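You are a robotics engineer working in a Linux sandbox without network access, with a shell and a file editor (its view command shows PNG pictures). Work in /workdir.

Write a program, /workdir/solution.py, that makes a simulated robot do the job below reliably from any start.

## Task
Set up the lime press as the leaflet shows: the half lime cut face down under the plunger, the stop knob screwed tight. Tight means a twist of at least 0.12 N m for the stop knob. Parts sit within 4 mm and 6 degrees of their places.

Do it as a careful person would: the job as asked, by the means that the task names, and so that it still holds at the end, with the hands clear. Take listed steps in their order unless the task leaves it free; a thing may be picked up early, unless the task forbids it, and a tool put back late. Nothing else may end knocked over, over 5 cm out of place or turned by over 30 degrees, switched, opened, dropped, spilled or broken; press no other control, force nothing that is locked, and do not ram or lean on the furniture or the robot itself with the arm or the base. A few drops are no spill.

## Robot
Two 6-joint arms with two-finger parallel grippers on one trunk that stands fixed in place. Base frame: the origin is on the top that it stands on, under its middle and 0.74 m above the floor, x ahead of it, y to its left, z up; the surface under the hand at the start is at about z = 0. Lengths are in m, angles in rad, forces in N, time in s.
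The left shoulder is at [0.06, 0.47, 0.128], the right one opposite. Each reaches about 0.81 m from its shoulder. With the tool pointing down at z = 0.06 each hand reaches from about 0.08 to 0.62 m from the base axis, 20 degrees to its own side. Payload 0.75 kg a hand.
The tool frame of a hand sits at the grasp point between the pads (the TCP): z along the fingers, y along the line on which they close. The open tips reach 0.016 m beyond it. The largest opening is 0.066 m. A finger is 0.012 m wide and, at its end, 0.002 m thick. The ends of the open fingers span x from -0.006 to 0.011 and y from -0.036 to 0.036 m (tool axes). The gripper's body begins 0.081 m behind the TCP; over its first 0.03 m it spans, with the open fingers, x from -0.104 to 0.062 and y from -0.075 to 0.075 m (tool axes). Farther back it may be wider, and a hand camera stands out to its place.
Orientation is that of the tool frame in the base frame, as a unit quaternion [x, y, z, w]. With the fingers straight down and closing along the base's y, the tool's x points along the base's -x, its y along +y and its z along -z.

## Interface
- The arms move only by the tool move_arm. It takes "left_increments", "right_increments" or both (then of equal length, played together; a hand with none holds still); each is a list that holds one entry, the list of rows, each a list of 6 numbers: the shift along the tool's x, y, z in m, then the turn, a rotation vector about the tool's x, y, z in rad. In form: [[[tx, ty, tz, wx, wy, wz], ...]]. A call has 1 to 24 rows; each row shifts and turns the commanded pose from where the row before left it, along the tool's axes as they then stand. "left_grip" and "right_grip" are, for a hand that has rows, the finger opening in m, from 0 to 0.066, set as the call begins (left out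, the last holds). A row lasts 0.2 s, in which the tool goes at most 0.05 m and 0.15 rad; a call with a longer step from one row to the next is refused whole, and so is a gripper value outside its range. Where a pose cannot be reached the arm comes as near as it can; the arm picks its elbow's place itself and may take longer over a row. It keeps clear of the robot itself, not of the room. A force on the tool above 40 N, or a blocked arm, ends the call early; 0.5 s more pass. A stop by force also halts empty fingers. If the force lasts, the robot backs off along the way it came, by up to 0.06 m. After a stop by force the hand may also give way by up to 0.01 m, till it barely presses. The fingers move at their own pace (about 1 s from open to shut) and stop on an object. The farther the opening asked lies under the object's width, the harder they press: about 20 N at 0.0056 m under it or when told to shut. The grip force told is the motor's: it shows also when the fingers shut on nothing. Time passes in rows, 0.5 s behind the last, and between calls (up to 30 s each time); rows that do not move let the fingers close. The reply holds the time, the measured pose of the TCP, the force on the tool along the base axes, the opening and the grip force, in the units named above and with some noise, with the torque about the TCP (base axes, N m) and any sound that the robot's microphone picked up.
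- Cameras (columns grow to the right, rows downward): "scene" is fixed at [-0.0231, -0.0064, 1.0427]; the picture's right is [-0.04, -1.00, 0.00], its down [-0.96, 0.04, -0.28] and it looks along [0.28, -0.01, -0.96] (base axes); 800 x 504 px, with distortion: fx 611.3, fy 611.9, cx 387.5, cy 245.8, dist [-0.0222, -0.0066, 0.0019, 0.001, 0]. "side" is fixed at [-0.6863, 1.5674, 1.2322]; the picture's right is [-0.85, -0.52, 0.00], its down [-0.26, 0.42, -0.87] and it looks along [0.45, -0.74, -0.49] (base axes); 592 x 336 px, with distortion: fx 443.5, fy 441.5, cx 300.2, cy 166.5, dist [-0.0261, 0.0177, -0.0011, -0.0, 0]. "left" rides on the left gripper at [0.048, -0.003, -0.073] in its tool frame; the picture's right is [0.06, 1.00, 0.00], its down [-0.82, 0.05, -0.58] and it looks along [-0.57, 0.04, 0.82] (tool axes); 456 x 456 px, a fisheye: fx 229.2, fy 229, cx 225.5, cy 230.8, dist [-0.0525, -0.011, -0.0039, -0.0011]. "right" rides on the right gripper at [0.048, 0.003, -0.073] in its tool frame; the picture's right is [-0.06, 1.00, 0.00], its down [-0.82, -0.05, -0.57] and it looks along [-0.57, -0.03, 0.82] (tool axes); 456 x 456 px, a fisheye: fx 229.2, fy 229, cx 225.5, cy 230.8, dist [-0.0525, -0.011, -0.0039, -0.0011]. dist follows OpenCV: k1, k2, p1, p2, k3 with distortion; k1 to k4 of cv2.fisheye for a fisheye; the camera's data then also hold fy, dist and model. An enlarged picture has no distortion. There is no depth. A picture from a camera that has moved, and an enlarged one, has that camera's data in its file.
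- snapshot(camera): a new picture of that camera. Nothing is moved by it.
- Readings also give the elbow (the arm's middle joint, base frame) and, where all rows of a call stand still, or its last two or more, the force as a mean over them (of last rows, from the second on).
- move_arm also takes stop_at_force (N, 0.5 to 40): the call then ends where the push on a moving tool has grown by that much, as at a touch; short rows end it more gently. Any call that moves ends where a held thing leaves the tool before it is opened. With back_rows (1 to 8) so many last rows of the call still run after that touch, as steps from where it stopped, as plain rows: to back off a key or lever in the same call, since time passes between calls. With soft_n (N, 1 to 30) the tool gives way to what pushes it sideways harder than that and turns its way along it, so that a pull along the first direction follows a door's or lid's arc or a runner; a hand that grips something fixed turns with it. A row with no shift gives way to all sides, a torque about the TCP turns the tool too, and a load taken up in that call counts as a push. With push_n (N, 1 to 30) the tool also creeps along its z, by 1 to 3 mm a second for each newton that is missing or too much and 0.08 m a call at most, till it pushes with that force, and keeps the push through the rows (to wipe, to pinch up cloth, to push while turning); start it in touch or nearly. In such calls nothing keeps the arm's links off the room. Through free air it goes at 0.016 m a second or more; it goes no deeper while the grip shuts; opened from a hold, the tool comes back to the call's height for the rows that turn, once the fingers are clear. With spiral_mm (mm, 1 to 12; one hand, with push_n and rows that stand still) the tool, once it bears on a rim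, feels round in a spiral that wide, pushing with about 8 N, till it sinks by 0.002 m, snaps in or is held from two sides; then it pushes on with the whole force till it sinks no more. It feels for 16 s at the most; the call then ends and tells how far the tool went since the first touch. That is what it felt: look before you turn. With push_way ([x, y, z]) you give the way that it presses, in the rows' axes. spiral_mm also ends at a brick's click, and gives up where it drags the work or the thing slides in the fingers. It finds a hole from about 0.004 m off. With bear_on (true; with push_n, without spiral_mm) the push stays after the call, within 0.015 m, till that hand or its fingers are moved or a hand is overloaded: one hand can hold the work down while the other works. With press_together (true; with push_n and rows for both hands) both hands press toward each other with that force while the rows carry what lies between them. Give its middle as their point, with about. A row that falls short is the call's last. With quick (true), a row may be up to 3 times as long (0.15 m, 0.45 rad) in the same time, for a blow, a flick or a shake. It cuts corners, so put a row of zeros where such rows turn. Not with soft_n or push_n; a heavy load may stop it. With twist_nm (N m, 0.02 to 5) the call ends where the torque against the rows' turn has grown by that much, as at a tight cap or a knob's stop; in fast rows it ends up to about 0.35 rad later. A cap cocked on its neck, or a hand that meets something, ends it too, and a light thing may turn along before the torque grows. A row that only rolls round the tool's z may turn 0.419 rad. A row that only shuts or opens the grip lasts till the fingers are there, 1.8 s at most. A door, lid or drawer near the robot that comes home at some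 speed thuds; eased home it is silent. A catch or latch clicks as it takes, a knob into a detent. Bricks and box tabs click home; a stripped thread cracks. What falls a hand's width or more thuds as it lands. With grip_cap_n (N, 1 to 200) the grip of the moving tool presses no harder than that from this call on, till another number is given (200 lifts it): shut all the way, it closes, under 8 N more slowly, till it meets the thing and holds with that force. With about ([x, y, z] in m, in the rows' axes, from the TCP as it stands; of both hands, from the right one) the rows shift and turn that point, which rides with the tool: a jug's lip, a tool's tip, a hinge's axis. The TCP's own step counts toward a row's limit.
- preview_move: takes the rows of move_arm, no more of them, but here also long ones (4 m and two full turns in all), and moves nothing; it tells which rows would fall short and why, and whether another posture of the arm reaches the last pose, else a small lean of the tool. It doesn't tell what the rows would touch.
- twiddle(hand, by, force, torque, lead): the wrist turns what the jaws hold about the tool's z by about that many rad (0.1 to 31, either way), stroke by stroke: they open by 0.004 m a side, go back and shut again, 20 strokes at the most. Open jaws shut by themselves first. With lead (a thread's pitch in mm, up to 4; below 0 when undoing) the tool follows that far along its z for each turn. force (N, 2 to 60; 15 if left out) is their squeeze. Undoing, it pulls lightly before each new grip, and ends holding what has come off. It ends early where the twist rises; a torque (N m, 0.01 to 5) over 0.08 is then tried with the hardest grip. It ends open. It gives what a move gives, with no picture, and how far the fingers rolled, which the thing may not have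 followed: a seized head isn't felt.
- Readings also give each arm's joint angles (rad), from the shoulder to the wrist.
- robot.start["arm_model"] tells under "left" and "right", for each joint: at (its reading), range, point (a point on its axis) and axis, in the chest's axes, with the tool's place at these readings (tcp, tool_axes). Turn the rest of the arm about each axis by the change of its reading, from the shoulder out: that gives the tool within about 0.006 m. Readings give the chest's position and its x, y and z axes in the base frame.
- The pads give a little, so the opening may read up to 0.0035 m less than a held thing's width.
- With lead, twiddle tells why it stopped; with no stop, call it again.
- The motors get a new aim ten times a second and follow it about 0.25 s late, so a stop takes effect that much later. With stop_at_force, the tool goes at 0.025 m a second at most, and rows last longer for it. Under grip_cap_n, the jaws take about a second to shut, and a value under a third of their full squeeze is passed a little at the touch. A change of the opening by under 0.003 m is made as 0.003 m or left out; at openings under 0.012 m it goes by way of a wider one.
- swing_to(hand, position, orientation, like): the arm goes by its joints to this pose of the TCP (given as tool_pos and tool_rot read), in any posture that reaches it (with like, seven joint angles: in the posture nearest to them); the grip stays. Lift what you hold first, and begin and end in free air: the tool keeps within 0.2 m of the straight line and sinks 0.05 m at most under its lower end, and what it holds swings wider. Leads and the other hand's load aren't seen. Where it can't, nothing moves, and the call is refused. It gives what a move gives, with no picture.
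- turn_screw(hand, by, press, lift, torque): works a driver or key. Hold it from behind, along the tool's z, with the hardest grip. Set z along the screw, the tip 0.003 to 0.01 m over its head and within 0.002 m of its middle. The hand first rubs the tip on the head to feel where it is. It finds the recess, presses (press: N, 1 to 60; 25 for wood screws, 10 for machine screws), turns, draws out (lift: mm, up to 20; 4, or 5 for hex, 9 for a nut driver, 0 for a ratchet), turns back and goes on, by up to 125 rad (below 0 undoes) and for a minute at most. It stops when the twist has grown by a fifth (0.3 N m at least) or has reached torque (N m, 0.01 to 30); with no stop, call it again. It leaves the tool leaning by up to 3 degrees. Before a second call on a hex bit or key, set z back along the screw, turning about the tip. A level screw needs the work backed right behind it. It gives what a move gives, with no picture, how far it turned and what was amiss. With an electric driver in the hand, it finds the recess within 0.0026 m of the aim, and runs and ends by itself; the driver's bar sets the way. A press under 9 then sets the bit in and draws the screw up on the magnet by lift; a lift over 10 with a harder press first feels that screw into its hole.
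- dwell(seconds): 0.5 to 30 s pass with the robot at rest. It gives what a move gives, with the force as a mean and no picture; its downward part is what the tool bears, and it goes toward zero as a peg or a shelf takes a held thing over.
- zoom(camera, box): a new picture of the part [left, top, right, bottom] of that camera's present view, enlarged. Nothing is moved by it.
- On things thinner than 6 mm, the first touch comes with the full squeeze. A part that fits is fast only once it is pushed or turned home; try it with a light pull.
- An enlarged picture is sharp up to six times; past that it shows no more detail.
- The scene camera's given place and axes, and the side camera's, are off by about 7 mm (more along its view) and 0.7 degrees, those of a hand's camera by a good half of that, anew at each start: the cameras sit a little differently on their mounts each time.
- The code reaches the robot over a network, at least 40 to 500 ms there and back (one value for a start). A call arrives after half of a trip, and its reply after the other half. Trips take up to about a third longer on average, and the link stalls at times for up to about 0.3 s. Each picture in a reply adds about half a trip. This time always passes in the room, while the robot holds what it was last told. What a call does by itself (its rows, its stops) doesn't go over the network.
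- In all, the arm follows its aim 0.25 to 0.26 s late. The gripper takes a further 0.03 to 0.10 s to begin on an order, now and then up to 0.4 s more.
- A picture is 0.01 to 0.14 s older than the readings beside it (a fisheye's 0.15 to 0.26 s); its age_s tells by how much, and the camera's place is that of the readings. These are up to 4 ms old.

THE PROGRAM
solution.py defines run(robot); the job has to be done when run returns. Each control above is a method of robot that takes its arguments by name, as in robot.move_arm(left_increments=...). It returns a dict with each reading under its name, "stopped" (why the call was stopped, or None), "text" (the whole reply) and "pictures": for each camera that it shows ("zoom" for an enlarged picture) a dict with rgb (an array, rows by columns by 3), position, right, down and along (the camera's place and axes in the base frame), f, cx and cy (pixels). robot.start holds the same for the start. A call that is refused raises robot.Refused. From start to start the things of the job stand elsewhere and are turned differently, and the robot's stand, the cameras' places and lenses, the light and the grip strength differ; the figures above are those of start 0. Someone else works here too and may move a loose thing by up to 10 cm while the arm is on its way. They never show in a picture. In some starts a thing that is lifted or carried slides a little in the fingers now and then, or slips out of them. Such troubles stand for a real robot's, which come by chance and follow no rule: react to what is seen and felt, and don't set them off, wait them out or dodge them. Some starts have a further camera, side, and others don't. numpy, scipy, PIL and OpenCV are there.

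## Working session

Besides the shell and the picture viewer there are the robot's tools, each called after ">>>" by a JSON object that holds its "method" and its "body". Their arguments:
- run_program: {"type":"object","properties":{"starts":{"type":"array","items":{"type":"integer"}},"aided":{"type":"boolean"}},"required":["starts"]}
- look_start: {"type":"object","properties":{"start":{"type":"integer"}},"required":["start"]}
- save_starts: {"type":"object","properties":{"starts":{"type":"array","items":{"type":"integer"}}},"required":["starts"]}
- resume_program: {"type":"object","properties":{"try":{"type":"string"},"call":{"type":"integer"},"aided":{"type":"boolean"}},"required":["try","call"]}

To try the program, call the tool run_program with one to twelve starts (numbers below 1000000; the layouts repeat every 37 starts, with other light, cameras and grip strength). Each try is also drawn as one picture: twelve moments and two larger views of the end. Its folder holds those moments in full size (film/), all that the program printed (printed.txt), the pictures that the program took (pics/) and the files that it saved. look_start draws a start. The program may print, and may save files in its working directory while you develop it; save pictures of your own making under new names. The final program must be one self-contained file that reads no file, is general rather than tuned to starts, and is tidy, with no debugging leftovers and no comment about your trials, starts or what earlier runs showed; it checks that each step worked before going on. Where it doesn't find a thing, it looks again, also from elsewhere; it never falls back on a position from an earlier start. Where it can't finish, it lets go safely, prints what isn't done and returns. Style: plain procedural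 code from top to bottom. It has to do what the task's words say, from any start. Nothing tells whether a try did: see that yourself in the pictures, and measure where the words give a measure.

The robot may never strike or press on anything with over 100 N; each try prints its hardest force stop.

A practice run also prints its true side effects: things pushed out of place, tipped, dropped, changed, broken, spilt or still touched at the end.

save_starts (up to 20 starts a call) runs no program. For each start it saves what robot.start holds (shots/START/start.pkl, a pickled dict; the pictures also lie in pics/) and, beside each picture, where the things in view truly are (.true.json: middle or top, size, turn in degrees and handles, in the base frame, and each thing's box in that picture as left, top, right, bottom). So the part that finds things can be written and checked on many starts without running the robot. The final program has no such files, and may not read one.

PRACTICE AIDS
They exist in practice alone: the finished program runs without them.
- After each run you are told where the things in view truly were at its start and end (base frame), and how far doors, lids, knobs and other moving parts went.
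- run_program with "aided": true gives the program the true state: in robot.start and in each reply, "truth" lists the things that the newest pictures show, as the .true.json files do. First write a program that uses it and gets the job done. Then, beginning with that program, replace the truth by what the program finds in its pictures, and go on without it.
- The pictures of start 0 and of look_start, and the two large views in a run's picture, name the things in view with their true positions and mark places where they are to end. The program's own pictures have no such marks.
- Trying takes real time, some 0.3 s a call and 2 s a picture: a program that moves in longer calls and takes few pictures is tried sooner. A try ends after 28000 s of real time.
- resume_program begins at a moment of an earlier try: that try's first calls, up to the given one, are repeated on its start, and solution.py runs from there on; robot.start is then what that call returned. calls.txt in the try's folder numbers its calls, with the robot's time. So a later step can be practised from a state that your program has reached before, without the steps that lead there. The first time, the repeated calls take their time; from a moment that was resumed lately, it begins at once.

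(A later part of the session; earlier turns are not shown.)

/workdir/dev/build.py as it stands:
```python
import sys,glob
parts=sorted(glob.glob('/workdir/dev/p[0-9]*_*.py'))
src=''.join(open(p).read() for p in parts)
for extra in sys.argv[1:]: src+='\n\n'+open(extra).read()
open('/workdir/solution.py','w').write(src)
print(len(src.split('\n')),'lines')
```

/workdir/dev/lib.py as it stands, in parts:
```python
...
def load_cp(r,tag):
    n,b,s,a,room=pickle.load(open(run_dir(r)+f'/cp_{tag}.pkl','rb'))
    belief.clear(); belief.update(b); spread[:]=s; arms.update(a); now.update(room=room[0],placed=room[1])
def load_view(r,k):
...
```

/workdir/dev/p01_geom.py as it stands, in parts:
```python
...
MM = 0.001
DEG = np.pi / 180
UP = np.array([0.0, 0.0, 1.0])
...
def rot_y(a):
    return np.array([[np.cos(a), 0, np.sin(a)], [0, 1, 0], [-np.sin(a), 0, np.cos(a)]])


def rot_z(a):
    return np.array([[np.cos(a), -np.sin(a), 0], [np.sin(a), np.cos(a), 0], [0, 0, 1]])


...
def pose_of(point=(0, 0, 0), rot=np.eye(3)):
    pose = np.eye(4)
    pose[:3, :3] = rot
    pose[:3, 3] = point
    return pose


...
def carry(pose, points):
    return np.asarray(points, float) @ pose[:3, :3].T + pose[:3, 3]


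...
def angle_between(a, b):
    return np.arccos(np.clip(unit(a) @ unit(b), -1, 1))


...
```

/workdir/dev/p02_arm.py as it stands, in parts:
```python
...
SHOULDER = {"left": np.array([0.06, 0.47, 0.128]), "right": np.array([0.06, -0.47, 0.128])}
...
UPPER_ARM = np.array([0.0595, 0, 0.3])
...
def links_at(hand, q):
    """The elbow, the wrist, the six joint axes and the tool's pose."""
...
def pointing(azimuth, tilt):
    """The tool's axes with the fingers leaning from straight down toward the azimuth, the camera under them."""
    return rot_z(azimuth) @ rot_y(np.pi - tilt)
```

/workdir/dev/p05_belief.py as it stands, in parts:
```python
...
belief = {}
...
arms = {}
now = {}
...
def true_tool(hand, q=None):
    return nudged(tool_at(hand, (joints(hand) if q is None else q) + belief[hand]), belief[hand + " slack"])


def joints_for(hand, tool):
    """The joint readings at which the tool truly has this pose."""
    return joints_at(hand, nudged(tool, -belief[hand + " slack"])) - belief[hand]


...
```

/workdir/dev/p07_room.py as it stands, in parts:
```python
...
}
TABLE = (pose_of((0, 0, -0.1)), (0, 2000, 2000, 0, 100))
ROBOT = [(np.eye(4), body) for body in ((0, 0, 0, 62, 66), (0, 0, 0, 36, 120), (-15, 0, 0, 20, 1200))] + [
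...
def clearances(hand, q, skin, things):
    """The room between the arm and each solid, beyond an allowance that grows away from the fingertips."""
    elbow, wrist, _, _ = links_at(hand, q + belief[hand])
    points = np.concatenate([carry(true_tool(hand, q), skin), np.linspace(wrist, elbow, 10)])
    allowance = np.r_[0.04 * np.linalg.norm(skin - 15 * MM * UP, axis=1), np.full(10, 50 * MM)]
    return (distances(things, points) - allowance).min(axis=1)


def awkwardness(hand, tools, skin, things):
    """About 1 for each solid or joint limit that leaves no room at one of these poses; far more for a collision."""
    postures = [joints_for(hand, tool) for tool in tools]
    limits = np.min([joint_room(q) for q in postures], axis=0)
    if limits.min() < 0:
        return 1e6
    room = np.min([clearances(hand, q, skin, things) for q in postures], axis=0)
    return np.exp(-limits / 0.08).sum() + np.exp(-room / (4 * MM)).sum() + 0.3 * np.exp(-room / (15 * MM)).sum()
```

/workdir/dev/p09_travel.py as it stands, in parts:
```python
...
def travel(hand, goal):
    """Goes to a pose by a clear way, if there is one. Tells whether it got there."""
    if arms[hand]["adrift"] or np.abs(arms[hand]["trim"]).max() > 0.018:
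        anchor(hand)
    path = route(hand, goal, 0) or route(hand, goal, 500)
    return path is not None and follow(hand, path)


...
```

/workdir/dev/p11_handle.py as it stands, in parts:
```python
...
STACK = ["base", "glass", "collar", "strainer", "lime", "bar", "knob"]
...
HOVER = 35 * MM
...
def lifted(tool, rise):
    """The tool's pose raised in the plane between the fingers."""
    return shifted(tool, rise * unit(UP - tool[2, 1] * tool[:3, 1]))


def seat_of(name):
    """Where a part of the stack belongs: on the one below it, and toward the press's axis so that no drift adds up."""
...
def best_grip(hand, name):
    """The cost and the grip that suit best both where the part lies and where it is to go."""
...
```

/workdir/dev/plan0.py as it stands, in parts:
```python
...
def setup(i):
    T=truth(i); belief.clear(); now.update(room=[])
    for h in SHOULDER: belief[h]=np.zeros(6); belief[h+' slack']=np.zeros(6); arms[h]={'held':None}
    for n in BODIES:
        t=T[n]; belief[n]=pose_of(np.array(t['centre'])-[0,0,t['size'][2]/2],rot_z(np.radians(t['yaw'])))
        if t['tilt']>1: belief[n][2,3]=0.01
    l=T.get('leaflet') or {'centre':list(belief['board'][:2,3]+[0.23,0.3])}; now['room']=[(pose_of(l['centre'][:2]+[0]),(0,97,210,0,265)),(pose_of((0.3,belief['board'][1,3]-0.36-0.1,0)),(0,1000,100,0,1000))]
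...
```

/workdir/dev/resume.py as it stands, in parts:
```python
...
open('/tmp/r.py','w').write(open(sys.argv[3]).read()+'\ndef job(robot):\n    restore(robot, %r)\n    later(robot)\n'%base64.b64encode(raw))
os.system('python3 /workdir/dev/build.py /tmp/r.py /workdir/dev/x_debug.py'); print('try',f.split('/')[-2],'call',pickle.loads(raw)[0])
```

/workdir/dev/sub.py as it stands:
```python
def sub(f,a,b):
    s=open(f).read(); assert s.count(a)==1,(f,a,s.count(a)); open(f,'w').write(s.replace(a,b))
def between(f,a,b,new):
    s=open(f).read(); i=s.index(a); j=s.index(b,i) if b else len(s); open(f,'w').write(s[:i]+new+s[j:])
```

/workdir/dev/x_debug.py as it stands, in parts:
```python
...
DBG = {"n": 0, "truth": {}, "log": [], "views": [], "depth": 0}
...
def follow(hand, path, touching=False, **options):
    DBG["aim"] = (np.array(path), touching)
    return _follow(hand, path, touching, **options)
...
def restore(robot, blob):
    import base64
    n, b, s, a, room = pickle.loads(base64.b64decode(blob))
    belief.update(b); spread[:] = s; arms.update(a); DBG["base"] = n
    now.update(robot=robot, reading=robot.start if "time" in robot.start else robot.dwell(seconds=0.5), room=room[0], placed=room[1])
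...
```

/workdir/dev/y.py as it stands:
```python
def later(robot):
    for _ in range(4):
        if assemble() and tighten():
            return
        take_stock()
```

```bash
cd /workdir/dev; cat plan1.py; cat ut.py | head -60; cat p05_belief.py; cat p10_survey.py
```

```text
"""Offline walk through all travels of every layout."""
exec(open("plan0.py").read().split("GH=")[0])
np.set_printoptions(precision=1,suppress=True,linewidth=220)
import os
exec(open('lib.py').read()[open('lib.py').read().index('def names_of'):])
Q={}; WD={}
def joints(h): return Q[h]
def opening(h): return WD[h]
def go(h,goal,tag):
    t=time.time(); p=route(h,goal,0); tag+="" if p else "*"; p=p or route(h,goal,500); t=time.time()-t
    if p is None: res='%s:NONE'%tag
    else:
        skin=hand_skin(WD[h],arms[h]['held']); th=solids(); room=np.array([clearances(h,q,skin,th).min() for q in p])
        mid=room[4:-4].min()/MM if len(p)>10 else 99
        res='%s:%d/%.0f'%(tag,len(p),mid) if ("*" in tag or mid<8 or len(p)>90 or t>3) else ''
        if t>3: res+='(%.0fs)'%t
    if p is not None and os.environ.get('AUD')==tag: print(); audit(h,[q for q,r in zip(p,room) if r<0.012],WD[h])
    Q[h]=joints_for(h,goal); TT.append(t)
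    if res: print(res,end=' ')
TT=[]
for i in map(int,sys.argv[1:]):
  for flip in ((0,) if os.environ.get('AUD') else (0,1)):
    setup(i); now['placed']=[]; print(i,flip,end=': ')
    if flip: belief['base']=belief['base']@pose_of(rot=rot_z(np.pi))
    for h in SHOULDER:
        side=np.sign(SHOULDER[h][1]); Q[h]=joints_for(h,pose_of((0.3, 0.43 * side, 0.38), pointing(-15 * DEG * side, 12 * DEG))); WD[h]=0.066
        arms[h]['mount']=pose_of((0.048,0,-0.073))
    h='right'; P=true_tool(h)
    for side in (0,1,-1): go(h,lookout(h,belief["base"][:3, 3] + 0.06 * UP, 0.26 if side else 0.34, side),'cal')
    for n in STACK[1:]:
        WD[h]=min(66,GRIPS[n][1]+20)*MM
        cost,grip=best_grip(h,n)
        if cost>8: print('%s cost %.0f'%(n,cost),end=' ')
        above=[belief[n]@shifted(grip,r*UP) for r in np.linspace(0.09,HOVER,4)]
        go(h,next((t for t in above if joint_room(joints_for(h,t)).min()>=0),above[-1]),n+'1')
        go(h,above[-1],n+'2')
        arms[h]['held']=(n,inverse(grip)); WD[h]=GRIPS[n][1]*MM
        depth=SEATS[n][1]*MM; step=30 if n=='bar' else 1
        costs=costs_round(h,seat_of(n),grip,depth+10*MM,hand_skin(min(66,GRIPS[n][1]+9)*MM),solids(),step)
        seat=seat_of(n)@pose_of(rot=rot_z(AZIMUTHS[::step][np.argmin(costs)]))
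        go(h,shifted(seat@grip,(depth+16*MM)*UP),n+'3')
        belief[n]=seat; arms[h]['held']=None; WD[h]=min(66,GRIPS[n][1]+9)*MM
        Q[h]=joints_for(h,shifted(seat@grip,HOVER*UP))
        if joint_room(Q[h]).min()<-0.02: print(n,'letgo %.2f'%joint_room(Q[h]).min(),end=' ')
    hand,tilt=screwing_plan()
    if hand=='left':
        go('right',P,'park')
        for side in (0,1,-1): go(hand,lookout(hand,belief["base"][:3, 3] + 0.06 * UP, 0.26 if side else 0.34, side),'calL')
    WD[hand]=0.042; go(hand,shifted(screwing_pose(hand,tilt),25*MM*UP),'screw')
    print(hand,round(tilt/DEG),flush=True)
print('time',np.mean(TT),np.max(TT))
import pickle, cv2, numpy as np, glob
np.set_printoptions(precision=4, suppress=True, linewidth=200)
def load(run):
    f=(glob.glob(f'/workdir/runs/{run}/log.pkl')+glob.glob(f'/workdir/runs/{run}*/log.pkl'))[0]
    L=pickle.load(open(f,'rb'))
    for r in L:
        for p in r.get('pictures',{}).values():
            if p['rgb'].ndim<3: p['rgb']=cv2.imdecode(p['rgb'],1)
    return L
def pics(L):
    return {r['tag']:dict(list(r['pictures'].values())[0],rec=r) for r in L if r.get('pictures') and r['tag']!='start'}
def sheet(ims,cols,name='a',labels=None,scale=1):
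    ims=[cv2.resize(i,None,fx=scale,fy=scale,interpolation=cv2.INTER_AREA if scale<1 else cv2.INTER_CUBIC) if scale!=1 else i for i in ims]
    h=max(i.shape[0] for i in ims); w=max(i.shape[1] for i in ims)
    rows=-(-len(ims)//cols); out=np.zeros((rows*h,cols*w,3),np.uint8)
    for k,i in enumerate(ims):
        y,x=k//cols*h,k%cols*w; out[y:y+i.shape[0],x:x+i.shape[1]]=i[...,::-1]
        if labels: cv2.putText(out,str(labels[k]),(x+3,y+14),0,0.5,(255,0,255),1)
    cv2.imwrite(f'/workdir/pics/{name}.png',out)
def scatter(x,y,col,title='',size=(300,260)):
    im=np.full((size[1],size[0],3),255,np.uint8); x=np.asarray(x,float); y=np.asarray(y,float)
    x0,x1=min(x.min(),0),max(x.max(),0); y0,y1=min(y.min(),0),max(y.max(),0)
    X=lambda v:int(35+(v-x0)/(x1-x0+1e-9)*(size[0]-45)); Y=lambda v:int(size[1]-20-(v-y0)/(y1-y0+1e-9)*(size[1]-45))
    cv2.line(im,(X(x0),Y(0)),(X(x1),Y(0)),(180,180,180)); cv2.line(im,(X(0),Y(y0)),(X(0),Y(y1)),(180,180,180))
    for a,b,c in zip(x,y,col): cv2.circle(im,(X(a),Y(b)),2,(255,0,0) if c else (0,0,255),-1)
    for t,p in ((title,(60,12)),('%.1f'%y1,(0,Y(y1)+4)),('%.1f'%y0,(0,Y(y0))),('%.1f'%x0,(30,size[1]-4)),('%.1f'%x1,(size[0]-35,size[1]-4))): cv2.putText(im,t,p,0,0.4,(0,0,0))
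    return im


# ---------------------------------------------------------------- what is known: one Kalman filter
# It holds each arm's joint offsets, the slack that these leave at the hand, the scene camera and the things.

BLOCKS = ["left", "left slack", "right", "right slack", "scene"] + list(SHAPES)
SLACK = doubt_of(1.2 * MM, 0.3 * DEG)
ON_TABLE = doubt_of((8 * MM, 8 * MM, 0.1 * MM), (0.03 * DEG, 0.03 * DEG, 4 * DEG))
belief = {}
spread = np.zeros((6 * len(BLOCKS), 6 * len(BLOCKS)))
arms = {}
now = {}


def block(name):
    return slice(6 * BLOCKS.index(name), 6 * BLOCKS.index(name) + 6)


def believe(name, value, doubt):
    """Starts anew with one block."""
    belief[name] = value
    spread[block(name), :] = spread[:, block(name)] = 0
    spread[block(name), block(name)] = doubt


def loosen(name, doubt):
    spread[block(name), block(name)] += doubt


def tie(name, links):
    """Lets a block share the doubt of links @ state."""
    mix = np.eye(len(spread))
    mix[block(name)] += links
    spread[:] = mix @ spread @ mix.T


def forget_slack(hand, distance):
    """The slack changes as the arm moves on."""
    kept, name = np.exp(-distance / 0.25), hand + " slack"
    belief[name] *= kept
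    spread[block(name), :] *= kept
    spread[:, block(name)] *= kept
    loosen(name, (1 - kept**2) * SLACK)


def learn(links, step, before, after):
    """Takes in that links @ state is off by step, and is now known with the doubt after instead of before."""
    gain = spread @ links.T @ np.linalg.inv(before)
    spread[:] += gain @ (after - before) @ gain.T
    for name, value in belief.items():
        change = gain[block(name)] @ step
        belief[name] = nudged(value, change) if value.ndim == 2 else value + change


def joints(hand):
    """The joint readings, made finer with the reading of the tool's place."""
    q = np.array(now["reading"][hand + "_joint angles"])[[0, 1, 3, 4, 5, 6]] * READ_SIGNS[hand]
    miss = now["reading"][hand + "_tool_pos"] - tool_at(hand, q)[:3, 3]
    return q + np.linalg.pinv(jacobian(hand, q)[:3]) @ miss


def true_tool(hand, q=None):
    return nudged(tool_at(hand, (joints(hand) if q is None else q) + belief[hand]), belief[hand + " slack"])


def joints_for(hand, tool):
    """The joint readings at which the tool truly has this pose."""
    return joints_at(hand, nudged(tool, -belief[hand + " slack"])) - belief[hand]


def opening(hand):
    return now["reading"][hand + "_gripper_width"]


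def true_camera(camera):
    return belief["scene"] if camera == "scene" else true_tool(camera) @ arms[camera]["mount"]


def links_of(camera, name):
    """How the state moves a thing as this camera sees it."""
    pivot = belief["scene"] if camera == "scene" else true_tool(camera)
    lever = -np.eye(6)
    lever[:3, 3:] = np.cross(pivot[:3, 3] - belief[name][:3, 3], np.eye(3))
    links = np.zeros((6, len(spread)))
    links[:, block(name)] = np.eye(6)
    if camera == "scene":
        links[:, block("scene")] = lever
    else:
        links[:, block(camera)] = lever @ jacobian(camera, joints(camera) + belief[camera])
        links[:, block(camera + " slack")] = lever
    return links


def begin(robot):
    """Sets up the filter, and finds where each hand's camera sits from the fingers in its first picture."""
    now.clear()
    belief.clear()
    now.update(robot=robot, reading=robot.start, room=[], placed=[])
    believe("scene", camera_pose(robot.start["pictures"]["scene"]), doubt_of((5 * MM, 5 * MM, 9 * MM), 0.6 * DEG))
    offsets = np.diag([0.8, 1.2, 1.8, 4.5, 1.8, 4.0]) * DEG
    offsets[0, 3] = -0.39 * offsets[3, 3]
    for hand in SHOULDER:
        believe(hand, np.zeros(6), offsets @ offsets.T)
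        believe(hand + " slack", np.zeros(6), SLACK)
        picture = robot.start["pictures"].get(hand) or robot.snapshot(camera=hand)["pictures"][hand]
        mount = inverse(true_tool(hand)) @ camera_pose(picture)
        edges = np.concatenate(at_fingers(FINGER_EDGES, opening(hand)))
        fingers = {"marks": [along_line(a, b, 1.5 * MM) for a, b in edges], "faint": 0.05}
        seen = fit([view_of(picture, mount)], fingers, np.eye(4), doubt_of(5 * MM, 0.3 * DEG), 30)[0]
        arms[hand] = {"mount": inverse(seen) @ mount, "command": joints(hand), "trim": np.zeros(6), "adrift": False,
                      "held": None}


# ---------------------------------------------------------------- the survey

def find(names, attempts=5, fallen=False):
    """Finds things anew: with the scene camera, then with the right hand's from several sides."""
    missing = list(names)
    for attempt in range(attempts):
        if not missing:
            break
        if attempt and "board" in belief:
            middle = belief["board"][:3, 3] + [0, (0, 0.12, -0.12, 0)[attempt - 1], 0]
            travel("right", lookout("right", middle, 0.36, (0, 0.5, -0.5, 1)[attempt - 1]))
        view = take("right" if attempt else "scene")
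        if not now["room"]:
            map_room(view)
        for name in missing:
            belief.pop(name, None)
        missing = [name for name in missing if not pick_out(view, name, fallen)]
    return not missing


def calibrate(hand):
    """Learns the arm's joint offsets from the base and the board, seen from three sides."""
    sure = 0
    for side in (0, 1, -1, 0.4, -0.4):
        travel(hand, lookout(hand, belief["base"][:3, 3] + 0.06 * UP, 0.26 if sure else 0.34, side))
        view = take(hand)
        for name in ("board", "base"):
            doubt = spread.copy()
            if look(view, name, 20 if sure else 60):
                if not sure:
                    spread[:] = doubt
                    look(view, name)
                sure += name == "base"
        if sure == 3:
            break
    return sure > 1


def face_threaded_post(hand):
    """Turns the base's frame so that its x points at the post with the thread."""
    lead = 0.0
    for side in (None, 0.8, -0.8, 0):
        if side is not None:
            travel(hand, lookout(hand, belief["base"][:3, 3] + 0.14 * UP, 0.22, side))
        view = take(hand)
        look(view, "base")
        for end in (1, -1):
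            top = belief["base"] @ pose_of((end * POST_X, 0, 0.1515))
            near = close_up(view, carry(top, 0.02 * UP), 0.04)
            threaded, plain = (support(near, tip, top, doubt_of(1.5 * MM, 0.5 * DEG), 24)[0] for tip in POST_TIPS)
            lead += end * (threaded - plain)
        if abs(lead) > 25:
            break
    if lead < 0:
        belief["base"] = belief["base"] @ pose_of(rot=rot_z(np.pi))
```

```bash
cd /workdir/dev; cat plan0.py; cat p12_knob.py; ls /workdir/shots | tr '\n' ' '
```

```text
from ut import *
import time,sys
for f in sorted(glob.glob('/workdir/dev/p[0-9]*_*.py')): exec(open(f).read())
from kin import truth
def setup(i):
    T=truth(i); belief.clear(); now.update(room=[])
    for h in SHOULDER: belief[h]=np.zeros(6); belief[h+' slack']=np.zeros(6); arms[h]={'held':None}
    for n in BODIES:
        t=T[n]; belief[n]=pose_of(np.array(t['centre'])-[0,0,t['size'][2]/2],rot_z(np.radians(t['yaw'])))
        if t['tilt']>1: belief[n][2,3]=0.01
    l=T.get('leaflet') or {'centre':list(belief['board'][:2,3]+[0.23,0.3])}; now['room']=[(pose_of(l['centre'][:2]+[0]),(0,97,210,0,265)),(pose_of((0.3,belief['board'][1,3]-0.36-0.1,0)),(0,1000,100,0,1000))]
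GH={'glass':42,'collar':9,'strainer':10,'lime':4.5,'bar':44,'knob':11}
W={'glass':52,'collar':58,'strainer':58,'lime':45,'bar':40,'knob':28}
SEAT={'glass':16.5,'collar':69.5,'strainer':84.3,'lime':100,'bar':122.5}
RISE={'glass':20,'collar':20,'strainer':20,'lime':20,'bar':70}
def grip(name,az,tilt):
    rot=pointing(az,tilt); return pose_of(GH[name]*MM*UP-rot@[0.007*np.sin(tilt),0,0.015],rot)
if __name__=='__main__':
  for i in range(37):
    setup(i); out=''
    for n in ('glass','lime','bar'):
        skin=hand_skin(min(66,W[n]+10)*MM); things=solids(list(GH))
        for h in ('right','left'):
            best=(1e9,)
            for tilt in range(0,56,5):
                for az in range(0,360,6):
                    t=belief['base']@pose_of(SEAT[n]*MM*UP)@grip(n,az*DEG,tilt*DEG)
                    c=awkwardness(h,[t,shifted(t,RISE[n]*MM*UP)],skin,things)
                    if c<best[0]: best=(c,tilt,az)
            out+=' | %s %s %5.1f t%2d a%3d'%(n[0],h[0],min(best[0],999),best[1],best[2])
    print(i,out,flush=True)


# ---------------------------------------------------------------- screwing the stop knob down

STROKE = 2.6
TIGHT = 0.12


def screwing_pose(hand, tilt):
    """The pose at which a stroke begins: the tool's axis through the knob's head, the wrist rolled back."""
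    head = carry(belief["knob"], 20 * MM * UP)
    rot = pointing(heading(head - SHOULDER[hand]), tilt) @ rot_z(-STROKE)
    return pose_of(head - 6 * MM * rot[:, 2], rot)


def screwing_plan(hands):
    """The one of these hands that can best turn the knob, and the least lean with which it reaches there."""
    skin, things, choices = hand_skin(44 * MM), solids(["knob"]), []
    for hand in hands:
        for tilt in np.arange(0, 25) * DEG:
            tool = screwing_pose(hand, tilt)
            cost = awkwardness(hand, [tool, shifted(tool, 25 * MM * UP)], skin, things)
            choices.append((cost + 12 * tilt + 0.3 * (hand == "left"), hand, tilt))
    return min(choices)[1:]


def roll(hand, angle, step, **options):
    """Turns the last joint alone to this angle."""
    start = arms[hand]["command"]
    count = int(abs(angle - start[5]) / step) + 1
    return send(hand, list(np.linspace(start, np.r_[start[:5], angle], count + 1)[1:]), **options)


def twist(hand, count):
    """The mean of so many readings of the torque on the last joint, with its friction."""
    felt = []
    for _ in range(count):
        felt.append(-true_tool(hand)[:3, 2] @ now["reading"][hand + "_ft_torque"])
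        send(hand, [])
    return np.mean(felt)


def false_twist(hand):
    """How much of the torque may come from the pads' rocking on the knob, when the hand leans."""
    return 0.25 * angle_between(true_tool(hand)[:3, 2], -UP)


def bear_down(hand, depth):
    """Presses the knob down, which keeps the base from sliding and lets the hand follow the thread."""
    glide(hand, shifted(true_tool(hand), -depth * UP), 2 * MM, touching=True)


def on_knob(hand):
    return 18 * MM < opening(hand) < 31 * MM


def grip_knob(hand):
    """Centres the open fingers on the knob, looking from above and again from round it, and shuts them lightly."""
    for play in (5 * MM, 1 * MM):
        if not see_in_place(hand, "knob", play):
            return False
        goal = screwing_pose(*screwing_plan([hand]))
        settle(hand, goal, 0.9 * MM)
    if is_near(hand, goal, 5 * MM):
        set_fingers(hand, 0, 12)
    return on_knob(hand)


def leave_knob(hand):
    """Draws the fingers back off the knob and opens them. If they have lost it, they open only once they are clear."""
    if on_knob(hand):
        set_fingers(hand, 42 * MM)
    glide(hand, true_tool(hand) @ pose_of(-25 * MM * UP), 5 * MM)
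    set_fingers(hand, 42 * MM)


def runs_freely(hand, idle):
    """Turns the knob through one stroke, or till it resists. Adds the twists felt on the way to the idle ones."""
    bear_down(hand, 8 * MM)
    while arms[hand]["command"][5] < STROKE - 0.1:
        through = roll(hand, min(arms[hand]["command"][5] + 1.3, STROKE), 0.06, twist_nm=0.06 + false_twist(hand))
        felt = twist(hand, 3)
        if not (through and on_knob(hand)) or felt > 0.1 + false_twist(hand):
            return False
        idle.append(felt)
    return True


def wring(hand, idle):
    """Turns on a little with the hardest grip. Gives the twist that this took, beyond the idle one."""
    set_fingers(hand, 0)
    bear_down(hand, 14 * MM)
    idle += false_twist(hand)
    for _ in range(11):
        roll(hand, min(arms[hand]["command"][5] + 0.04, JOINT_HIGH[5]), 0.02)
        felt = twist(hand, 5) - idle
        if felt > 1.7 * TIGHT:
            break
    return (felt + twist(hand, 5) - idle) / 2


def screw_down(hand):
    """Turns the knob stroke by stroke, till it is at the foot of the thread and tight in two grips running."""
    idle, free, firm = [0.04], True, 0
    for _ in range(16):
        gripped = grip_knob(hand)
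        free = gripped and free and runs_freely(hand, idle)
        if not free and on_knob(hand):
            free = wring(hand, np.mean(idle)) < 1.15 * TIGHT
            firm = 0 if free else firm + 1
        leave_knob(hand)
        if not gripped or firm > 1 and belief["knob"][2, 3] < seat_of("knob")[2, 3] - 4.5 * MM:
            return gripped
        roll(hand, -STROKE, 0.13)
    return False


def tighten():
    """Screws the knob tight with the hand that suits, and takes that hand away."""
    hand, tight = screwing_plan(SHOULDER)[0], False
    if hand == "left":
        park("right")
    if hand == "right" or calibrate(hand):
        set_fingers(hand, 42 * MM)
        tight = travel(hand, shifted(screwing_pose(*screwing_plan([hand])), 25 * MM * UP)) and screw_down(hand)
    park(hand)
    return tight
0 1 10 11 12 13 14 15 16 17 18 19 2 20 200 201 202 203 204 205 206 207 208 209 21 210 211 212 213 214 215 216 217 218 219 22 220 221 222 223 224 225 226 227 228 229 23 230 231 232 233 234 235 236 237 238 239 24 240 241 242 243 244 245 246 247 248 249 25 250 251 252 253 254 255 256 257 258 259 26 27 28 29 3 30 31 32 33 34 35 36 4 5 6 7 8 9 
```

```bash
cd /workdir/dev; python3 - <<'E'
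from sub import *
sub('p07_room.py','''    elbow, wrist, _, _ = links_at(hand, q + belief[hand])
    points = np.concatenate([carry(true_tool(hand, q), skin), np.linspace(wrist, elbow, 10)])
    allowance = np.r_[0.04 * np.linalg.norm(skin - 15 * MM * UP, axis=1), np.full(10, 50 * MM)]
''','''    elbow, wrist, _, _ = links_at(hand, q + belief[hand])
    crook = SHOULDER[hand] + rot_z(q[0]) @ rot_y(q[1]) @ (UPPER_ARM * UP)
    points = np.concatenate([carry(true_tool(hand, q), skin), np.linspace(wrist, elbow, 10), [crook]])
    allowance = np.r_[0.04 * np.linalg.norm(skin - 15 * MM * UP, axis=1), np.full(10, 50 * MM), CROOK]
''')
sub('p07_room.py','TABLE = (','CROOK = 40 * MM\nTABLE = (')
E
cat > t316.py <<'E'
exec(open("plan0.py").read().split("GH=")[0])
Q={}; WD={}
def joints(h): return Q[h]
def opening(h): return WD[h]
for i in map(int,sys.argv[1:]):
    setup(i); now['placed']=[]
    wall=belief['board'][1,3]-0.335
    now['room'][1]=(pose_of((0.3,wall-0.1,0)),(0,1000,100,0,1000))
    h='right'; Q[h]=joints_for(h,pose_of((0.3, -0.43, 0.38), pointing(15 * DEG, 12 * DEG)))
    out=''
    for n in STACK[1:]:
        if np.linalg.norm((belief[n][:3,3]-SHOULDER[h])[:2])<0.3:
            res=[]
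            for CROOK in (-1,0.04):
                cost,grip=best_grip(h,n)
                q=joints_for(h,lifted(belief[n]@grip,HOVER)); c=SHOULDER[h]+rot_z(q[0])@rot_y(q[1])@(UPPER_ARM*UP)
                res.append('%.1f t%.0f room %.0f'%(cost,angle_between(grip[:3,2],-UP)/DEG,(c[1]-wall)/MM))
            out+=' | %s r%.0f %s -> %s'%(n,np.linalg.norm((belief[n][:3,3]-SHOULDER[h])[:2])/MM,*res)
        belief[n]=seat_of(n)
    if out: print(i,'%.3f'%wall,out,flush=True)
E
python3 t316.py $(seq 0 18) > /tmp/a1.txt & python3 t316.py $(seq 19 36) > /tmp/a2.txt; wait; cat /tmp/a1.txt /tmp/a2.txt
```

```text
0 -0.543  | glass r202 1.4 t45 room 76 -> 1.4 t45 room 76
1 -0.550  | glass r187 1.5 t45 room 78 -> 1.5 t45 room 78 | strainer r251 2.8 t10 room 52 -> 2.9 t10 room 58
2 -0.618  | glass r204 1.9 t0 room 68 -> 1.9 t0 room 68 | collar r189 2.9 t5 room 146 -> 2.9 t5 room 146 | knob r283 1.2 t35 room 151 -> 1.2 t35 room 151
3 -0.606  | collar r290 3.1 t40 room 136 -> 3.1 t40 room 136 | strainer r179 3.6 t40 room 139 -> 3.6 t40 room 139 | lime r248 3.5 t10 room 111 -> 3.6 t10 room 111
4 -0.674  | collar r197 2.6 t0 room 121 -> 2.6 t0 room 121 | strainer r206 2.7 t0 room 228 -> 2.7 t0 room 228 | lime r286 3.0 t0 room 200 -> 3.0 t0 room 200 | knob r294 1.1 t10 room 190 -> 1.1 t10 room 190
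5 -0.630  | glass r233 1.4 t45 room 157 -> 1.4 t45 room 157 | strainer r159 3.7 t0 room 77 -> 3.7 t0 room 77
6 -0.527  | collar r256 2.9 t5 room 40 -> 3.2 t40 room 91 | strainer r277 2.8 t10 room 46 -> 3.0 t10 room 53
7 -0.658  | glass r199 1.5 t45 room 174 -> 1.5 t45 room 174 | collar r190 2.6 t45 room 198 -> 2.6 t45 room 198
8 -0.535  | collar r208 2.8 t40 room 75 -> 2.8 t40 room 75 | strainer r240 3.0 t10 room 37 -> 3.2 t45 room 116
9 -0.582  | collar r274 2.9 t5 room 70 -> 2.9 t5 room 82 | knob r296 1.2 t20 room 105 -> 1.2 t20 room 105
10 -0.531  | glass r290 1.3 t45 room 75 -> 1.3 t45 room 99 | strainer r205 3.3 t45 room 87 -> 3.3 t45 room 92
11 -0.585  | collar r192 2.9 t0 room 90 -> 2.9 t0 room 90 | strainer r186 3.0 t10 room 39 -> 3.3 t40 room 114 | lime r296 3.1 t5 room 107 -> 3.1 t5 room 107
12 -0.613  | collar r274 2.4 t0 room 111 -> 2.4 t0 room 111 | strainer r162 3.6 t0 room 61 -> 3.7 t0 room 61
13 -0.635  | collar r270 2.4 t0 room 140 -> 2.4 t0 room 140 | strainer r174 3.4 t45 room 171 -> 3.4 t45 room 171 | lime r269 2.9 t0 room 137 -> 2.9 t0 room 137
14 -0.585  | strainer r205 2.8 t5 room 89 -> 2.8 t5 room 89
15 -0.566  | collar r212 2.6 t0 room 48 -> 2.9 t0 room 48
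16 -0.635  | bar r155 1.6 t25 room 145 -> 1.6 t25 room 145
17 -0.554  | strainer r211 2.9 t10 room 23 -> 3.6 t45 room 105 | bar r296 0.9 t20 room 39 -> 0.9 t20 room 96 | knob r282 1.1 t5 room 47 -> 1.1 t15 room 86
18 -0.548  | glass r219 1.5 t45 room 73 -> 1.5 t45 room 75 | knob r290 1.1 t10 room 58 -> 1.1 t15 room 82
19 -0.641  | collar r162 3.1 t45 room 175 -> 3.1 t45 room 175
20 -0.543  | collar r184 3.3 t40 room 75 -> 3.3 t40 room 75 | bar r254 1.0 t30 room 78 -> 1.0 t30 room 78
21 -0.635  | glass r193 1.7 t40 room 152 -> 1.7 t40 room 152 | lime r189 2.9 t15 room 107 -> 2.9 t15 room 107 | knob r292 1.1 t15 room 147 -> 1.1 t15 room 147
22 -0.637  | collar r288 2.2 t0 room 165 -> 2.2 t0 room 165 | strainer r283 2.5 t0 room 147 -> 2.5 t0 room 147 | lime r233 3.0 t0 room 121 -> 3.0 t0 room 121
23 -0.516  | lime r238 3.9 t45 room 78 -> 3.9 t45 room 87
24 -0.585  | strainer r166 3.5 t45 room 119 -> 3.5 t45 room 119 | lime r221 3.0 t0 room 95 -> 3.0 t0 room 95 | bar r277 0.7 t10 room 42 -> 0.8 t15 room 108
25 -0.535  | strainer r275 2.5 t10 room 47 -> 2.8 t10 room 49 | lime r255 3.3 t10 room 51 -> 3.4 t10 room 52
26 -0.691  | strainer r149 6.8 t25 room 251 -> 6.8 t25 room 251 | lime r233 2.9 t0 room 159 -> 2.9 t0 room 159 | knob r275 1.1 t0 room 210 -> 1.1 t0 room 210
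27 -0.532  | glass r298 1.8 t0 room 31 -> 3.2 t25 room 84 | collar r141 10.2 t25 room 7 -> 13.8 t35 room 49 | strainer r267 2.7 t5 room 42 -> 2.9 t10 room 53
28 -0.635  | glass r290 1.4 t45 room 180 -> 1.4 t45 room 180 | collar r241 2.4 t0 room 113 -> 2.4 t0 room 113 | strainer r178 3.0 t10 room 132 -> 3.0 t10 room 132
29 -0.503  | collar r194 2.9 t45 room 49 -> 3.0 t45 room 61
30 -0.513  | glass r257 1.5 t45 room 72 -> 1.5 t45 room 85 | strainer r296 2.8 t15 room 22 -> 3.0 t15 room 65 | lime r144 7.7 t35 room 37 -> 9.3 t40 room 43
31 -0.572  | glass r239 1.3 t45 room 104 -> 1.3 t45 room 104 | collar r249 2.4 t0 room 65 -> 2.5 t0 room 65 | lime r179 3.5 t10 room 92 -> 3.5 t10 room 92
32 -0.625  | strainer r284 2.5 t10 room 154 -> 2.5 t10 room 154
33 -0.604  | collar r226 2.3 t0 room 63 -> 2.4 t0 room 63 | strainer r251 2.6 t0 room 115 -> 2.6 t0 room 115
34 -0.540  | strainer r220 3.2 t45 room 95 -> 3.2 t45 room 95
35 -0.519  | lime r228 2.8 t15 room 26 -> 3.2 t45 room 104
36 -0.526  | glass r298 1.3 t45 room 76 -> 1.3 t45 room 76 | strainer r194 3.3 t45 room 82 -> 3.3 t45 room 82
```

```bash
cd /workdir/dev; python3 - <<'E'
from sub import *
sub('p07_room.py','CROOK = 40 * MM\n','')
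sub('p07_room.py','np.full(10, 50 * MM), CROOK]','np.full(10, 50 * MM), 40 * MM]')
sub('p07_room.py','''    """About 1 for each solid or joint limit that leaves no room at one of these poses; far more for a collision."""
''','''    """About 1 for each solid or joint limit that leaves no room at one of these poses; far more for a collision.
    A posture like one that the arm failed to get to costs extra."""
''')
sub('p07_room.py','''    return np.exp(-limits / 0.08).sum() + np.exp(-room / (4 * MM)).sum() + 0.3 * np.exp(-room / (15 * MM)).sum()
''','''    return (np.exp(-limits / 0.08).sum() + np.exp(-room / (4 * MM)).sum() + 0.3 * np.exp(-room / (15 * MM)).sum()
            + sum(5 * np.exp(-np.linalg.norm((postures[-1] - q)[:3]) / 0.3) for q in arms[hand]["missed"]))
''')
sub('p09_travel.py','''    return path is not None and follow(hand, path)
''','''    if path is not None and follow(hand, path):
        return True
    arms[hand]["missed"].append(joints_for(hand, goal))
    return False
''')
sub('p05_belief.py','''"held": None}''','''"held": None, "missed": []}''')
sub('x_debug.py','''arms.update(a); DBG["base"] = n''','''arms.update({h: dict({"missed": []}, **v) for h, v in a.items()}); DBG["base"] = n''')
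sub('lib.py','''spread[:]=s; arms.update(a);''','''spread[:]=s; arms.update({h: dict({"missed": []}, **v) for h, v in a.items()});''')
sub('plan0.py',"arms[h]={'held':None}","arms[h]={'held':None,'missed':[]}")
E
python3 resume.py 046_start313 strainer y.py
```

```text
1872 lines
try 046_start313 call 73
```

>>> {"method": "resume_program", "body": {"try": "046_start313", "call": 73, "aided": true}}

```text
start 313: the program ran to its end; ended at 1100 s after 463 calls; force stops 0; side effects: none; picture: runs/047_start313/film.png
truly, at the start (base frame, m): lime press base middle [0.168, 0.065, 0.092], turned -95.0 degrees; juice glass middle [0.384, -0.167, 0.03], turned -172.0 degrees; drip collar middle [0.164, -0.104, 0.021], turned -2.0 degrees; pip strainer middle [0.134, -0.272, 0.019], turned 94.0 degrees; half lime middle [0.302, -0.001, 0.013], turned -53.0 degrees; plunger bar middle [0.314, -0.318, 0.042], turned -151.0 degrees; stop knob middle [0.202, -0.226, 0.024], turned 55.0 degrees; lime press leaflet middle [0.499, 0.166, 0.133], turned -89.0 degrees; press board middle [0.226, -0.219, 0.005], turned -92.0 degrees
truly, at the end (base frame, m): lime press base middle [0.168, 0.064, 0.092], turned -95.0 degrees; juice glass middle [0.17, 0.063, 0.048], turned -50.0 degrees; drip collar middle [0.169, 0.064, 0.082], turned -6.0 degrees; pip strainer middle [0.17, 0.064, 0.095], turned 0.0 degrees; half lime middle [0.169, 0.065, 0.112], turned -26.0 degrees; plunger bar middle [0.168, 0.064, 0.157], turned -95.0 degrees; stop knob middle [0.163, 0.0, 0.186], turned -2.0 degrees; press board middle [0.226, -0.219, 0.005], turned -92.0 degrees; lime press leaflet middle [0.499, 0.166, 0.133], turned -89.0 degrees
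```

```bash
cd /workdir/dev; python3 build.py x_debug.py
```

```text
1861 lines
```

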